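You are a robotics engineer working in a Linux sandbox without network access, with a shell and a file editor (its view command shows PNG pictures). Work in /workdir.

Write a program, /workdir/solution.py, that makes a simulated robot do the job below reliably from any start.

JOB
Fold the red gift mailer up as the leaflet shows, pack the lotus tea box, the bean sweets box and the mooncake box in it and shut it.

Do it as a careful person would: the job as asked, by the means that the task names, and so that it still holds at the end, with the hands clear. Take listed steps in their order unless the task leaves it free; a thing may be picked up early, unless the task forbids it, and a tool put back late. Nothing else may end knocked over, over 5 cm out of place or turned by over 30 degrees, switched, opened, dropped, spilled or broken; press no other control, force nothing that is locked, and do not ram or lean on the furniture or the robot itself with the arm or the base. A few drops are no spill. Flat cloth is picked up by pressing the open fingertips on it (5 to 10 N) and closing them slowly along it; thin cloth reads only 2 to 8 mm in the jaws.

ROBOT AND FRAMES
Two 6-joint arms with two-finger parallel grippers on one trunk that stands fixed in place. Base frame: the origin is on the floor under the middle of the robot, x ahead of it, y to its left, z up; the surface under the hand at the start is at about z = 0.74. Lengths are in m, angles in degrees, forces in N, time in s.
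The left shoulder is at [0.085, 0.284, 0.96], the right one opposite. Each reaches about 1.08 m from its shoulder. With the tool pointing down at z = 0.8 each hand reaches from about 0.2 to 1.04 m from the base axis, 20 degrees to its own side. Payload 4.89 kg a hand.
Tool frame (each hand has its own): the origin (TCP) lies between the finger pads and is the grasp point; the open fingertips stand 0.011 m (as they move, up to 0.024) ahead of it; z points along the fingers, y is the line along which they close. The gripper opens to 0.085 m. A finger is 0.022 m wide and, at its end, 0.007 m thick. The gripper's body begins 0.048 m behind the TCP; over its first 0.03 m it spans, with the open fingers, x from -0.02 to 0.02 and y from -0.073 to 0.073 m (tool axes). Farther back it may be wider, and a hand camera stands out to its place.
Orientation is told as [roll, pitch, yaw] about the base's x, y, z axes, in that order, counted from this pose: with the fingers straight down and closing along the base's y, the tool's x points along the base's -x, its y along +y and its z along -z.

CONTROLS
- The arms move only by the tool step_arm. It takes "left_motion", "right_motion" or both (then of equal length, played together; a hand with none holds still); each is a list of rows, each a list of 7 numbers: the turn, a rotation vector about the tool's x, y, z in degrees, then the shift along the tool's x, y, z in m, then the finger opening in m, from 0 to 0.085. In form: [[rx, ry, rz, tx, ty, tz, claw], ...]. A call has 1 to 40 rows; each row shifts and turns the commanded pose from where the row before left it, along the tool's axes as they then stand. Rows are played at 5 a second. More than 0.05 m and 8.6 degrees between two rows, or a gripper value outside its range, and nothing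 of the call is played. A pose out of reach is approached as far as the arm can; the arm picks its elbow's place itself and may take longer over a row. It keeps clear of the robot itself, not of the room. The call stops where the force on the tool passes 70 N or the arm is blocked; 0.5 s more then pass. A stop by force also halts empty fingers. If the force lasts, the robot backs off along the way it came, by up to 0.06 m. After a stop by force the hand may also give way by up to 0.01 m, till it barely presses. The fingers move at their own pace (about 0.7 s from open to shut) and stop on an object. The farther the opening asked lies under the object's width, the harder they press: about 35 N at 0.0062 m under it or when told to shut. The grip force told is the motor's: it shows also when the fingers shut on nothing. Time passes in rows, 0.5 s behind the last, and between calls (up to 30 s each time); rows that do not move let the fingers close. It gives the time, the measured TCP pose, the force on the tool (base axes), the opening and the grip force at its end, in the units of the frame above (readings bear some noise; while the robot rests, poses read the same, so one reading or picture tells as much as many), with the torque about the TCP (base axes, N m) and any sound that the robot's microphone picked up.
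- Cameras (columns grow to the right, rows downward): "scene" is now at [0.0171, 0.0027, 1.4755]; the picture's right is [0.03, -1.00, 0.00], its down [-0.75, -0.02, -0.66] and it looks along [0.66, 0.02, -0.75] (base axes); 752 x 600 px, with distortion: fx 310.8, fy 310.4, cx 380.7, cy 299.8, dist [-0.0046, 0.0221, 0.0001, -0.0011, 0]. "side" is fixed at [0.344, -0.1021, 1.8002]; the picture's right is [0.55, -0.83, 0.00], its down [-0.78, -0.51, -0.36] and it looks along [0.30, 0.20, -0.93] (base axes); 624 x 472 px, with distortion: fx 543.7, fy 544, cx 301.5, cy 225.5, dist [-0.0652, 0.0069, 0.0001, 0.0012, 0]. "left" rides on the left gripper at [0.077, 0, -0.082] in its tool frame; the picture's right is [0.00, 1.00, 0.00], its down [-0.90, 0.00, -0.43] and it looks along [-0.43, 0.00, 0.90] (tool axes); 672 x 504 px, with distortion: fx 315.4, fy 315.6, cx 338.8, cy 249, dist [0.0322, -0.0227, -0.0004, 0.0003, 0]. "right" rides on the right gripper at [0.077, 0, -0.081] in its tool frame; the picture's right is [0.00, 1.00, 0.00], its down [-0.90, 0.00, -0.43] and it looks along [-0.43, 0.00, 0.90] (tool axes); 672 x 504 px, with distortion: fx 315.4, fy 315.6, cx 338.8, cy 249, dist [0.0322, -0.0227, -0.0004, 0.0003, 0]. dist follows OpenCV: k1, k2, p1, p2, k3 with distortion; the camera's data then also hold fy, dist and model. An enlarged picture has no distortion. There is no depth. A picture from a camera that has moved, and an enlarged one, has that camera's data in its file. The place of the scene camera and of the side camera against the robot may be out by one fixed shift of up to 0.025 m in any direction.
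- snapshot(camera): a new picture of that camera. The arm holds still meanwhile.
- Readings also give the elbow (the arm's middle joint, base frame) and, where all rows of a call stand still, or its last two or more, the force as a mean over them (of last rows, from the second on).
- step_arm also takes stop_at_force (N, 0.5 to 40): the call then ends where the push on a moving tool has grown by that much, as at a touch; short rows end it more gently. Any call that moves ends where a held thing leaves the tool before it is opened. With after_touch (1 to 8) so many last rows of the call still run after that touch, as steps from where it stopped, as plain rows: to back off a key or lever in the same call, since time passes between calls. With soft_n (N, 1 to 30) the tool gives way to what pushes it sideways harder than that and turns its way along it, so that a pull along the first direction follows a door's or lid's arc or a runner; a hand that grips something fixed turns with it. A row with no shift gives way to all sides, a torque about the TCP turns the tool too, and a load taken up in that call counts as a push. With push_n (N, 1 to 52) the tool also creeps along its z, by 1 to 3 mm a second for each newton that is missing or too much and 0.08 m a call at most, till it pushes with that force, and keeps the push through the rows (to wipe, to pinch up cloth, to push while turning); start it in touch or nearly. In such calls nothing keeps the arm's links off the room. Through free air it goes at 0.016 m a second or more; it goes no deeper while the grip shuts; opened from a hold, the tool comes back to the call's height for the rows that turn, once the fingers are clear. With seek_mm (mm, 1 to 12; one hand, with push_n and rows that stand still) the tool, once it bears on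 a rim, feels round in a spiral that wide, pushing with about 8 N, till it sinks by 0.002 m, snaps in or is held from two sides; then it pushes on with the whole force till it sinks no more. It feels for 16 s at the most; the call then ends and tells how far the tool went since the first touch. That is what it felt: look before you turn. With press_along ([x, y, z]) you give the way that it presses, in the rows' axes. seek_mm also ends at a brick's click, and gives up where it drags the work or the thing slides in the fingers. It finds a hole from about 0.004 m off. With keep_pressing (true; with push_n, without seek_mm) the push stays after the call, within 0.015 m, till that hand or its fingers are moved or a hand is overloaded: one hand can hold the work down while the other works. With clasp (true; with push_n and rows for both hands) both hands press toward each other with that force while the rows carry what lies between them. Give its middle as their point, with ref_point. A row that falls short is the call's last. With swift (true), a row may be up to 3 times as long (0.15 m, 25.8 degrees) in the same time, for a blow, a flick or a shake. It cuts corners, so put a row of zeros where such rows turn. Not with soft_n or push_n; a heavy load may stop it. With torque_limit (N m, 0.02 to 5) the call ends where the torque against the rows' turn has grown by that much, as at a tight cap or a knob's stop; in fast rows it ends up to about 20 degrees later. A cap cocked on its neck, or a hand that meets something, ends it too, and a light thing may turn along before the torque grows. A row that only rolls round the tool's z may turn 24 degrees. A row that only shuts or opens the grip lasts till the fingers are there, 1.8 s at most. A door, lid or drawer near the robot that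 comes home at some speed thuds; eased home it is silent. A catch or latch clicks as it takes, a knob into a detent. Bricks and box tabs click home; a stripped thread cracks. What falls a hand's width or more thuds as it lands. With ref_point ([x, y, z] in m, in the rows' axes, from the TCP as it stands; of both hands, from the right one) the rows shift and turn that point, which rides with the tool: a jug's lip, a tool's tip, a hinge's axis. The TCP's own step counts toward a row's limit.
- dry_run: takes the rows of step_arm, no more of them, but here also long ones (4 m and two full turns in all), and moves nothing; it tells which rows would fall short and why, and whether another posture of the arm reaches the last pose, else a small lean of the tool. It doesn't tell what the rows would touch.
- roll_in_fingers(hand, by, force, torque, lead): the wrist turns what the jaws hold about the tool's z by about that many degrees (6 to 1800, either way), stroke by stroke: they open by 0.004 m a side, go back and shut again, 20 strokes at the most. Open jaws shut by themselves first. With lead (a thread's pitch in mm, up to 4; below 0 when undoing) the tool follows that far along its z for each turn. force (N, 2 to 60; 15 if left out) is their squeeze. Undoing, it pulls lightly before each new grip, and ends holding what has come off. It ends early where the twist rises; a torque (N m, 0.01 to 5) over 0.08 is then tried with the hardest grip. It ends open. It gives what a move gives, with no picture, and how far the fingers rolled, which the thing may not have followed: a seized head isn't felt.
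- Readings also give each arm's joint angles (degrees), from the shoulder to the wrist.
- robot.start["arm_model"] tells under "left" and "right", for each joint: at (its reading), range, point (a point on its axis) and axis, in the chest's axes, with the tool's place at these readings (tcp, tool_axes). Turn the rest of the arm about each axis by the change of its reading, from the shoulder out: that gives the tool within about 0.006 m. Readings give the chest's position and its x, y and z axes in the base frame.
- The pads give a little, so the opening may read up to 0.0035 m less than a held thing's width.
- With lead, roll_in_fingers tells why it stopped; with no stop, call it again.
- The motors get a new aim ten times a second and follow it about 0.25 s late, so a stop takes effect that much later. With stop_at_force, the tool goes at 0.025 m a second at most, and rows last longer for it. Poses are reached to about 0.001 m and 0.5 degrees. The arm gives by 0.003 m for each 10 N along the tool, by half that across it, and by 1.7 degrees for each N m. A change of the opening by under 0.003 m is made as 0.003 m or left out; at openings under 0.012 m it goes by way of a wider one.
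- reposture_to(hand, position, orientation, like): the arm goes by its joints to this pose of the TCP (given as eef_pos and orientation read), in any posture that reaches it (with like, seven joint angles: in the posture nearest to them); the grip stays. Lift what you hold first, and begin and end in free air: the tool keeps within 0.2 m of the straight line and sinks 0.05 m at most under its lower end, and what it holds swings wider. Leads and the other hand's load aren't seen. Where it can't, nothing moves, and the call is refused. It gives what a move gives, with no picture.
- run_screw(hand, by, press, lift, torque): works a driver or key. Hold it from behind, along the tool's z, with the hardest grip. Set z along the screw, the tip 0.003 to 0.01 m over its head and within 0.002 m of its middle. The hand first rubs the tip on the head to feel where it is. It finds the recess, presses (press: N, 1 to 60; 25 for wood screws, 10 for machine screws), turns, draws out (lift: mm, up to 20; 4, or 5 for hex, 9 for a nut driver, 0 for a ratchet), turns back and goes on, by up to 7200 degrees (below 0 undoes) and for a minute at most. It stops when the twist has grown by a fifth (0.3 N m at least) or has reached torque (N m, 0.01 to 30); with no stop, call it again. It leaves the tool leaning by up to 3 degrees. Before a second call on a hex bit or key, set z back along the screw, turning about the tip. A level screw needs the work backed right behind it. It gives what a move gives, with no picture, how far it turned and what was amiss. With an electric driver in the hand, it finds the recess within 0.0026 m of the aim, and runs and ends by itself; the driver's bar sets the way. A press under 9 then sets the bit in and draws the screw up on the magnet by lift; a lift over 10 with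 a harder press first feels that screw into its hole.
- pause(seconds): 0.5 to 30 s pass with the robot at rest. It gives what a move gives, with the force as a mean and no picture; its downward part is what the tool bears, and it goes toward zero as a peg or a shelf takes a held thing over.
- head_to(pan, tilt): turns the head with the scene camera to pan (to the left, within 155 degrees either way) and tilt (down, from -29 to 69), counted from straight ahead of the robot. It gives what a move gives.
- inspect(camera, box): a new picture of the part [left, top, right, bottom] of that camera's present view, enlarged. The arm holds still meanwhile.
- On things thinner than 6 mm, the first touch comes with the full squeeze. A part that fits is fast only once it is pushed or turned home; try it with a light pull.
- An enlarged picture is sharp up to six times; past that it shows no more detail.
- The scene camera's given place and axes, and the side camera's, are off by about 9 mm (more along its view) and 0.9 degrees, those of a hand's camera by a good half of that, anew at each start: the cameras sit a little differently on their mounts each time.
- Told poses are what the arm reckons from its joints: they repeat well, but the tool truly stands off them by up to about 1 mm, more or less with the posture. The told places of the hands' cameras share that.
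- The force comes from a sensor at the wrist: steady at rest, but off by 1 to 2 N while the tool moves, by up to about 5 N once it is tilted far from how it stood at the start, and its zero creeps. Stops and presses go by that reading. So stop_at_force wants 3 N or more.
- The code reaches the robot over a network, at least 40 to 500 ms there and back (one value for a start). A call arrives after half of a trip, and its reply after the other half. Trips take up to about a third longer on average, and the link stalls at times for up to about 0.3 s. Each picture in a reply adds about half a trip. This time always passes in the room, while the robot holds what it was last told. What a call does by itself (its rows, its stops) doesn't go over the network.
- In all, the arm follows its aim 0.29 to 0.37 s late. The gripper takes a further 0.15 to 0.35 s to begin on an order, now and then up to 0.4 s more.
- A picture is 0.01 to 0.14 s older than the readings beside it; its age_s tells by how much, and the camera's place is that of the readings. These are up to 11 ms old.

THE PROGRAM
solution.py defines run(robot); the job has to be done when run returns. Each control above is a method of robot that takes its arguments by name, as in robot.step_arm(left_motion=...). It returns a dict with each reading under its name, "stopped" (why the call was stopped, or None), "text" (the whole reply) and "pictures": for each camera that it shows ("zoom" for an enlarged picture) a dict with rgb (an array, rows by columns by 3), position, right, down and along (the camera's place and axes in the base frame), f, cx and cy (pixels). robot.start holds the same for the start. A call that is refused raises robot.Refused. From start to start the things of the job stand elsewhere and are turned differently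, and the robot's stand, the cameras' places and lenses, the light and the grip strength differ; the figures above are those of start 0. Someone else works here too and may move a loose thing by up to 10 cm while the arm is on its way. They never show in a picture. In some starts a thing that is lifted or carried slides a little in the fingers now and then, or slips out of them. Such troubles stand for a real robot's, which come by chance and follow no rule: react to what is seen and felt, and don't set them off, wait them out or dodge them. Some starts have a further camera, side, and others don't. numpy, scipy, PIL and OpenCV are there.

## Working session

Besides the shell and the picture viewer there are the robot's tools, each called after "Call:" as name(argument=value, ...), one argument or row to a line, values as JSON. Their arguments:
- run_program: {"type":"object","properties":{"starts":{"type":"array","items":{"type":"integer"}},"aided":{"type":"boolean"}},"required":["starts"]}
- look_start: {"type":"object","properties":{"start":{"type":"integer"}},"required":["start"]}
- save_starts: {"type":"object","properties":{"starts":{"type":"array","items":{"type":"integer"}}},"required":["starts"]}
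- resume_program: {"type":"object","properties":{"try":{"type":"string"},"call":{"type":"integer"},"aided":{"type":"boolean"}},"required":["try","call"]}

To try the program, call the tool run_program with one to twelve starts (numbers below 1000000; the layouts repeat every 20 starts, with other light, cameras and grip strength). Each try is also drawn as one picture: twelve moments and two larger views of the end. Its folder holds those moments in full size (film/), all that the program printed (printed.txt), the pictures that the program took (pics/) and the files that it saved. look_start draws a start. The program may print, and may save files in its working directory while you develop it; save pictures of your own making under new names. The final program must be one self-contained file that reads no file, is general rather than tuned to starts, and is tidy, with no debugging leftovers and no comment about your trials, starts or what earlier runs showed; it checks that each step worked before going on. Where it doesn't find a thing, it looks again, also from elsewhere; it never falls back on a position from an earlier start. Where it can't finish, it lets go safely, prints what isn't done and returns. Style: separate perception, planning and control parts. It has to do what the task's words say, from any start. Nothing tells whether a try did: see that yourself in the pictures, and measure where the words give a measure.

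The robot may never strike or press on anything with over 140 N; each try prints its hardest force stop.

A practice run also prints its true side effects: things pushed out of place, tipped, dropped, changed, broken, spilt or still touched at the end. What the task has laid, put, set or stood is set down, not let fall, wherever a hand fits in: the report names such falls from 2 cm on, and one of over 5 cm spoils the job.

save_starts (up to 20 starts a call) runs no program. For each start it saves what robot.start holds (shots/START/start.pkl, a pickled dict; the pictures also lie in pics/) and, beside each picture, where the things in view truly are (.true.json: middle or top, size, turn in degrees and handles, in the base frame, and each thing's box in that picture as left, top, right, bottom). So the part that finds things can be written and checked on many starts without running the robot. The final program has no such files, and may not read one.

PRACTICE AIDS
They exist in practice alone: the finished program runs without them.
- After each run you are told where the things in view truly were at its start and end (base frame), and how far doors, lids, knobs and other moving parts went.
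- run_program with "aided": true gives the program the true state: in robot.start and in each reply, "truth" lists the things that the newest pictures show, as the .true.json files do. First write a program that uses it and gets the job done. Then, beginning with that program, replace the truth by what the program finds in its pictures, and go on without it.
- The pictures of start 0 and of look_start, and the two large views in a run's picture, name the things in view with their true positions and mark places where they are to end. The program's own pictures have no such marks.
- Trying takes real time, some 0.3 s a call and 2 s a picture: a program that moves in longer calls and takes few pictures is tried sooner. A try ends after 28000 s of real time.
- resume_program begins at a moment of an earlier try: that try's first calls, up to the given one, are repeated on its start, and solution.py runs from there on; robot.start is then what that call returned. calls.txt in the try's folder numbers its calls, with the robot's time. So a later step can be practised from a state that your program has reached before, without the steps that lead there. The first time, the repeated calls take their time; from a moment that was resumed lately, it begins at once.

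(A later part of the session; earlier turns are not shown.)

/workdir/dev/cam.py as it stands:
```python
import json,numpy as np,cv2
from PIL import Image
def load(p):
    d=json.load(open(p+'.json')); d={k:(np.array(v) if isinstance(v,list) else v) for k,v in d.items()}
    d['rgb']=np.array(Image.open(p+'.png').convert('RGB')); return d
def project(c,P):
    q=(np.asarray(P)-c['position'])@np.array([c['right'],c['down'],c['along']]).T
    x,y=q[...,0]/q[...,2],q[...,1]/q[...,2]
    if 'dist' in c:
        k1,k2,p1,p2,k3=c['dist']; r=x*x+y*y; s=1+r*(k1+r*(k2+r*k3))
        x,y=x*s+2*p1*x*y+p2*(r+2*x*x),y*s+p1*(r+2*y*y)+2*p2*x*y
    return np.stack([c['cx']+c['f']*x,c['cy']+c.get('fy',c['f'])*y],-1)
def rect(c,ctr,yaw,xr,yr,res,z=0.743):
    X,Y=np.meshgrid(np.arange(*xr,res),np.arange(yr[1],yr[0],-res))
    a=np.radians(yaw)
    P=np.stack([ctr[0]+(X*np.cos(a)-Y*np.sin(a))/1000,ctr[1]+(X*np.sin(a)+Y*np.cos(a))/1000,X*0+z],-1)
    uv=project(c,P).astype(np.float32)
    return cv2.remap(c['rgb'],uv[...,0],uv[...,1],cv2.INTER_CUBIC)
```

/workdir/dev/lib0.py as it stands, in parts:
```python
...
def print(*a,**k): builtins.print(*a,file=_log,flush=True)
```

```bash
cd /workdir; cat > dev/logs.sh <<'EOF'
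#!/bin/bash
n=$(ls runs | tail -1 | cut -d_ -f1)
for d in $(ls -d runs/${1:-$n}_* | sort -V); do echo "== $d"; cat $d/log.txt; tail -5 $d/printed.txt; done
EOF
chmod +x dev/logs.sh; dev/logs.sh
```

```text
== runs/008_start0
near t4.8/14 | l [-252.3, 44.2, 152.9] F[-1.4, 0.4, 0.7] | r [25.8, -12.2, 156.5] F[0.1, -0.1, 0.4] ['left hand out of reach, approached as far as the arm can: row 20 (row 20: joint 6 at its end (1 is at the shou'] [0.0, 0.0, 1.0] -13.0 0 {}
press t6.5/19 | l [-216.3, 33.0, 151.1] F[-1.4, 0.3, 0.4] | r [26.1, -11.9, 148.0] F[1.2, 0.2, 0.2]  [0.0, 0.0, 1.0] -13.0 0 {}
a2 t7.6/23 | l [-213.4, 29.7, 163.0] F[-1.3, 0.4, 0.1] | r [26.0, -12.1, 148.1] F[1.1, -0.0, 0.0]  [0.0, 0.0, 1.0] -13.0 0 {}
a5 t8.6/26 | l [-212.7, 28.6, 168.7] F[-1.1, 0.5, 0.1] | r [26.0, -12.1, 148.1] F[0.9, -0.1, -0.2]  [0.0, 0.0, 1.0] -13.0 0 {}
a10 t9.7/29 | l [-211.5, 27.1, 178.8] F[-1.4, 0.3, -0.3] | r [26.0, -12.0, 148.1] F[0.8, -0.0, 0.3]  [0.0, 0.0, 1.0] -13.0 0 {}
a20 t11.8/35 | l [-206.8, 22.6, 197.9] F[-1.1, 0.2, 0.1] | r [26.0, -12.1, 148.1] F[1.2, -0.0, 0.0]  [0.0, 0.0, 1.0] -13.0 0 {}
a30 t13.1/40 | l [-198.7, 17.8, 215.6] F[-1.1, 0.4, 0.3] | r [26.0, -12.0, 148.2] F[1.2, 0.3, 0.2]  [0.0, 0.0, 1.0] -13.0 0 {}
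a45 t14.7/44 | l [-181.3, 8.9, 237.8] F[-1.3, 0.6, 0.1] | r [26.0, -12.1, 148.1] F[0.9, 0.2, 0.2]  [0.0, 0.0, 1.0] -13.0 0 {}
rel t16.6/49 | l [-211.6, 26.6, 178.7] F[-0.7, 0.1, 1.3] | r [26.0, -12.0, 148.2] F[1.4, 0.2, -0.1]  [0.0, 0.0, 1.0] -13.0 0 {}
pause t19.4/57 | l [-211.5, 26.5, 178.9] F[-1.0, 0.2, 1.2] | r [26.0, -12.0, 148.1] F[1.1, -0.3, 0.2]  [0.0, 0.0, 1.0] -13.0 0 {}
== runs/008_start18
near t3.6/10 | l [26.0, -135.4, 1.9] F[-0.1, 0.0, 0.2] | r [15.5, 36.0, 10.9] F[1.9, -0.1, 0.1]  [0.0, 0.0, 1.0] -83.0 0 {}
press t5.2/17 | l [25.9, -135.7, 0.4] F[-0.0, -0.1, 0.1] | r [14.9, 36.7, 9.0] F[3.0, -5.9, 24.1]  [0.0, 0.0, 1.0] -83.0 0 {}
push t6.9/28 | l [25.8, -129.9, 0.3] F[-0.2, -2.8, 0.5] | r [14.9, 36.7, 9.0] F[2.7, -6.3, 24.3]  [0.0, 0.0, 1.0] -83.0 0 {}
z0.7 t8.1/40 | l [26.0, -129.4, 1.3] F[-0.1, -2.9, 0.1] | r [14.7, 37.3, 8.9] F[2.0, -4.2, 23.1]  [0.0, 1.0, 1.0] -83.0 0 {'fw': 0.5}
z1.4 t9.3/49 | l [26.0, -129.4, 1.3] F[-0.0, -2.6, 0.0] | r [14.7, 37.4, 8.9] F[1.9, -4.4, 23.4]  [0.0, 1.0, 1.0] -83.0 0 {'fw': 0.5}
z2 t10.5/58 | l [26.1, -129.1, 2.4] F[0.2, -2.8, -0.7] | r [14.7, 37.4, 8.9] F[1.6, -4.0, 23.7]  [0.0, 1.0, 1.0] -83.0 0 {'fw': 0.6}
z2.7 t12.7/72 | l [26.2, -128.7, 2.7] F[-0.3, 0.3, 0.0] | r [14.7, 37.4, 8.8] F[1.9, -4.2, 23.5]  [0.0, 1.0, 1.0] -83.0 0 {}
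z3.4 t13.9/79 | l [26.2, -128.7, 2.7] F[-0.2, 0.1, -0.1] | r [14.7, 37.4, 8.8] F[2.2, -4.0, 23.4]  [0.0, 1.0, 1.0] -83.0 0 {}
z4 t15.2/85 | l [26.0, -129.4, 4.0] F[0.2, -0.2, 0.0] | r [14.7, 37.4, 8.8] F[2.1, -4.1, 23.6]  [0.0, 1.0, 1.0] -83.0 0 {}
z5 t16.4/90 | l [26.3, -128.5, 4.5] F[-0.2, -0.2, 0.0] | r [14.7, 37.5, 8.8] F[1.7, -3.9, 23.5]  [0.0, 1.0, 1.0] -83.0 0 {}
z6 t17.7/97 | l [25.1, -129.1, 5.7] F[0.4, -0.2, 0.2] | r [14.7, 37.5, 8.8] F[2.1, -4.0, 23.6]  [0.0, 1.0, 1.0] -83.0 0 {}
z8 t19.0/103 | l [25.1, -128.3, 8.2] F[-0.0, -0.3, 0.0] | r [14.7, 37.5, 8.8] F[2.2, -3.7, 23.6]  [0.0, 1.0, 1.0] -83.0 0 {}
== runs/008_start38
near t3.2/8 | l [25.0, -135.3, 2.0] F[-0.1, -0.3, 1.4] | r [15.3, 36.4, 11.7] F[-0.3, 1.0, -0.8]  [0.0, 0.0, 1.0] -83.0 0 {}
press t5.3/19 | l [25.3, -135.9, -0.5] F[0.3, -0.3, 0.2] | r [14.7, 36.6, 8.4] F[1.2, -4.7, 22.4]  [0.0, 0.0, 1.0] -83.0 0 {}
push t6.8/31 | l [25.2, -128.5, 0.3] F[-1.4, -5.4, 1.0] | r [14.4, 37.5, 8.6] F[0.3, -1.5, 21.2]  [0.0, 2.0, 1.0] -83.0 0 {}
z0.7 t7.7/38 | l [25.2, -128.2, 0.8] F[-0.8, -5.4, 0.2] | r [14.4, 37.5, 8.6] F[0.1, -1.2, 21.4]  [0.0, 2.0, 1.0] -83.0 0 {'fw': 0.5}
z1.4 t8.6/46 | l [25.2, -128.2, 0.9] F[-1.1, -5.4, -0.1] | r [14.4, 37.6, 8.6] F[0.2, -1.2, 21.4]  [0.0, 2.0, 1.0] -83.0 0 {'fw': 0.6}
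z2 t9.5/53 | l [25.3, -128.2, 1.4] F[-1.1, -5.8, 0.0] | r [14.4, 37.6, 8.6] F[0.4, -1.3, 21.6]  [0.0, 2.0, 1.0] -83.0 0 {'fw': 1.1}
z2.7 t10.4/61 | l [25.3, -128.2, 1.9] F[-0.5, -5.4, 0.1] | r [14.4, 37.6, 8.6] F[0.3, -1.0, 21.5]  [0.0, 2.0, 2.0] -83.0 0 {'fw': 1.6}
z3.4 t11.3/70 | l [25.4, -127.9, 2.9] F[-0.5, -3.0, -0.6] | r [14.4, 37.6, 8.6] F[0.0, -1.3, 21.7]  [0.0, 2.0, 2.0] -83.0 0 {'fw': 2.4}
z4 t12.2/76 | l [25.4, -127.9, 3.4] F[-0.8, -4.9, -1.1] | r [14.4, 37.6, 8.6] F[0.3, -0.9, 21.6]  [0.0, 2.0, 2.0] -83.0 0 {'fw': 2.7}
z5 t13.2/82 | l [25.4, -127.2, 5.6] F[-0.8, -0.5, 0.2] | r [14.4, 37.6, 8.6] F[0.2, -1.1, 21.9]  [0.0, 2.0, 1.0] -83.0 0 {'fw': 1.2}
z6 t14.1/86 | l [25.5, -126.7, 5.9] F[-0.4, -0.4, 0.1] | r [14.4, 37.6, 8.6] F[0.1, -1.3, 21.7]  [0.0, 2.0, 1.0] -83.0 0 {'fw': 1.2}
z8 t15.1/92 | l [25.5, -126.9, 8.5] F[-0.4, -0.3, -0.3] | r [14.4, 37.6, 8.6] F[0.4, -1.2, 21.7]  [0.0, 2.0, 1.0] -83.0 0 {'fw': 1.2}
== runs/008_start58
near t4.7/11 | l [-39.9, -93.8, 6.0] F[-0.6, -0.7, 0.4] | r [16.0, 36.7, 11.5] F[-1.0, -1.0, -0.2]  [0.0, 0.0, 1.0] -83.0 0 {}
press t6.9/20 | l [-39.9, -94.4, 4.1] F[-0.8, -0.5, 0.1] | r [14.9, 36.9, 8.4] F[0.6, -6.5, 23.1]  [0.0, 0.0, 1.0] -83.0 0 {}
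push t8.3/29 | l [-40.1, -88.5, 3.6] F[-1.5, -5.1, 0.3] | r [14.8, 37.0, 8.3] F[0.0, -5.9, 22.7]  [0.0, 1.0, 1.0] -83.0 0 {}
z0.7 t9.4/35 | l [-40.2, -88.3, 4.1] F[-0.6, -4.8, -0.2] | r [14.8, 37.2, 8.4] F[0.2, -5.5, 22.7]  [0.0, 1.0, 1.0] -83.0 0 {}
z1.4 t10.5/40 | l [-40.1, -88.1, 4.9] F[-0.5, -4.6, -0.2] | r [14.7, 37.3, 8.4] F[0.1, -5.3, 22.6]  [0.0, 1.0, 1.0] -83.0 0 {'fw': 1.2}
z2 t11.6/46 | l [-40.2, -87.9, 5.3] F[-0.3, -4.5, -0.5] | r [14.7, 37.4, 8.4] F[-0.1, -5.2, 22.6]  [0.0, 1.0, 2.0] -83.0 0 {'fw': 1.6}
z2.7 t12.6/51 | l [-40.4, -87.7, 5.9] F[-0.4, -4.6, -0.4] | r [14.7, 37.4, 8.4] F[-0.2, -5.0, 22.3]  [0.0, 1.0, 2.0] -84.0 0 {'fw': 2.3}
z3.4 t13.7/58 | l [-40.4, -87.6, 6.7] F[-0.5, -4.8, -0.8] | r [14.6, 37.5, 8.4] F[-0.4, -5.0, 22.5]  [0.0, 1.0, 2.0] -84.0 0 {'fw': 2.7}
z4 t14.7/63 | l [-40.4, -87.5, 7.1] F[-0.5, -4.6, -0.4] | r [14.6, 37.5, 8.4] F[-0.4, -4.7, 22.3]  [0.0, 1.0, 2.0] -84.0 0 {'fw': 3.1}
z5 t15.8/69 | l [-40.6, -87.3, 8.2] F[-0.3, -4.9, -0.9] | r [14.7, 37.7, 8.4] F[-0.4, -4.6, 22.8]  [0.0, 1.0, 2.0] -84.0 0 {'fw': 4.4}
z6 t16.9/74 | l [-39.5, -86.6, 10.9] F[-0.2, -1.1, -0.3] | r [14.7, 37.7, 8.4] F[-0.3, -4.6, 22.6]  [0.0, 1.0, 1.0] -84.0 0 {'fw': 0.6}
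z8 t17.9/79 | l [-39.6, -86.1, 12.0] F[-0.9, -0.9, -0.7] | r [14.6, 37.7, 8.4] F[-0.5, -4.6, 22.4]  [0.0, 1.0, 1.0] -84.0 0 {'fw': 0.6}
== runs/008_start78
near t3.2/9 | l [25.1, -135.1, 2.9] F[0.5, -0.5, 1.1] | r [15.0, 36.1, 10.9] F[-0.1, -1.4, 1.5]  [0.0, 0.0, 1.0] -83.0 0 {}
press t4.5/15 | l [25.1, -135.7, 0.6] F[0.4, -0.5, 0.2] | r [14.9, 36.3, 8.5] F[1.3, -7.0, 24.5]  [0.0, 0.0, 1.0] -83.0 0 {}
push t5.9/24 | l [24.6, -126.9, 1.4] F[-0.6, -1.8, 3.6] | r [14.9, 36.7, 8.5] F[0.7, -5.8, 23.6]  [0.0, 1.0, 1.0] -83.0 0 {}
z0.7 t6.9/30 | l [24.5, -127.4, 1.5] F[0.3, -0.7, 0.4] | r [14.9, 36.7, 8.5] F[0.6, -6.0, 24.1]  [0.0, 1.0, 1.0] -83.0 0 {}
z1.4 t8.0/36 | l [24.6, -126.8, 2.5] F[-0.1, -0.3, 0.1] | r [14.9, 36.8, 8.5] F[0.9, -6.0, 24.3]  [0.0, 1.0, 1.0] -83.0 0 {}
z2 t9.0/40 | l [24.6, -127.4, 3.5] F[0.6, -0.5, 0.3] | r [14.9, 36.8, 8.5] F[0.9, -5.9, 24.1]  [0.0, 1.0, 1.0] -83.0 0 {}
z2.7 t9.9/44 | l [24.9, -126.6, 3.9] F[0.5, -0.6, 0.0] | r [14.9, 36.8, 8.5] F[0.9, -5.7, 24.3]  [0.0, 1.0, 1.0] -83.0 0 {}
z3.4 t10.9/49 | l [24.7, -127.1, 4.1] F[0.8, -0.6, 0.0] | r [14.9, 36.8, 8.5] F[0.9, -5.9, 24.2]  [0.0, 1.0, 1.0] -83.0 0 {}
z4 t11.9/54 | l [24.9, -126.6, 5.3] F[1.1, -0.3, -0.2] | r [14.9, 36.8, 8.5] F[1.0, -5.9, 24.2]  [0.0, 1.0, 1.0] -83.0 0 {}
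z5 t12.8/58 | l [24.8, -127.1, 5.6] F[0.9, -0.5, -0.1] | r [14.9, 36.8, 8.5] F[0.8, -5.9, 24.3]  [0.0, 1.0, 1.0] -83.0 0 {}
z6 t13.8/63 | l [24.9, -127.5, 7.0] F[0.4, -0.1, -0.2] | r [14.9, 36.8, 8.5] F[0.7, -5.7, 23.8]  [0.0, 1.0, 1.0] -83.0 0 {}
z8 t14.8/67 | l [25.1, -127.1, 9.7] F[0.4, -0.0, -0.3] | r [14.9, 36.8, 8.5] F[0.7, -5.7, 24.2]  [0.0, 1.0, 1.0] -83.0 0 {}
== runs/008_start98
near t5.5/15 | l [-40.2, -130.9, 1.6] F[-0.8, -0.4, 0.5] | r [14.6, 36.1, 11.4] F[-1.5, 2.8, -0.9]  [0.0, 0.0, 1.0] -83.0 0 {}
press t7.1/24 | l [-40.0, -131.5, -0.1] F[-0.9, 0.2, 0.2] | r [14.6, 36.3, 8.3] F[-0.3, -3.2, 21.1]  [0.0, 0.0, 1.0] -83.0 0 {}
push t8.7/32 | l [-40.1, -124.3, 0.2] F[-0.7, -2.8, 0.2] | r [14.5, 36.5, 8.1] F[-0.8, -2.2, 20.7]  [0.0, 1.0, 1.0] -83.0 0 {}
z0.7 t9.9/39 | l [-40.2, -124.2, 0.2] F[-0.9, -3.0, 0.1] | r [14.5, 36.5, 8.1] F[-0.7, -2.4, 20.8]  [0.0, 1.0, 1.0] -83.0 0 {}
z1.4 t11.1/46 | l [-40.1, -124.4, 1.3] F[-0.8, -2.7, 0.0] | r [14.6, 36.6, 8.1] F[-0.7, -2.3, 20.8]  [0.0, 1.0, 1.0] -83.0 0 {'fw': 0.9}
z2 t12.3/54 | l [-40.0, -124.2, 2.1] F[-1.1, -2.3, -0.5] | r [14.6, 36.6, 8.1] F[-1.0, -2.1, 20.7]  [0.0, 1.0, 2.0] -83.0 0 {'fw': 1.9}
z2.7 t13.6/62 | l [-40.0, -124.1, 2.2] F[-0.9, -2.2, -0.4] | r [14.6, 36.6, 8.1] F[-0.9, -2.1, 20.3]  [0.0, 1.0, 2.0] -83.0 0 {'fw': 1.9}
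z3.4 t14.8/69 | l [-40.1, -124.1, 3.2] F[-0.7, -2.2, -0.8] | r [14.6, 36.6, 8.1] F[-0.7, -1.9, 20.6]  [0.0, 1.0, 2.0] -83.0 0 {'fw': 2.8}
z4 t16.0/76 | l [-40.1, -124.0, 4.1] F[-1.4, -2.5, -0.9] | r [14.6, 36.7, 8.1] F[-1.0, -1.8, 20.3]  [0.0, 1.0, 2.0] -83.0 0 {'fw': 3.7}
z5 t17.2/83 | l [-39.9, -123.8, 5.0] F[-1.1, -2.6, -1.2] | r [14.6, 36.7, 8.1] F[-0.8, -1.9, 20.6]  [0.0, 1.0, 2.0] -83.0 0 {'fw': 4.4}
z6 t18.4/91 | l [-39.5, -122.7, 6.8] F[-1.6, 0.1, 0.2] | r [14.6, 36.8, 8.1] F[-1.0, -1.8, 20.4]  [0.0, 1.0, 1.0] -83.0 0 {'fw': 0.7}
z8 t19.6/97 | l [-39.9, -123.4, 8.0] F[-1.1, -0.4, 0.1] | r [14.6, 36.8, 8.1] F[-0.9, -1.7, 20.7]  [0.0, 1.0, 1.0] -83.0 0 {'fw': 0.7}
```

```bash
cd /workdir; cat > /tmp/a.py <<'EOF'
import sys,pickle; sys.path.insert(0,'dev')
from cam import *
M=Image.new('RGB',(5*400,4*320))
for i in range(20):
    c=load(f'shots/{i}/pics/000_scene')
    im=rect(c,(0,0),-90,(-800,800),(100,1380),4,z=0.74).copy()
    for x in range(200,1300,200): im[int((1380-x)/4),::5]=255
    for y in range(-600,700,200): im[::5,int((y+800)/4)]=255
    cv2.putText(im,str(i),(5,20),0,0.7,(255,255,0),2)
    M.paste(Image.fromarray(im),((i%5)*400,(i//5)*320))
M.save('/tmp/m.png')
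EOF
python3 /tmp/a.py; for g in egl osmesa; do MUJOCO_GL=$g python3 -c "
import mujoco
m=mujoco.MjModel.from_xml_string('<mujoco><worldbody><geom size=\"1\"/></worldbody></mujoco>')
r=mujoco.Renderer(m); print('ok')" 2>&1 | tail -1; done
```

```text
AttributeError: 'NoneType' object has no attribute 'eglQueryString'
AttributeError: 'NoneType' object has no attribute 'glGetError'
```

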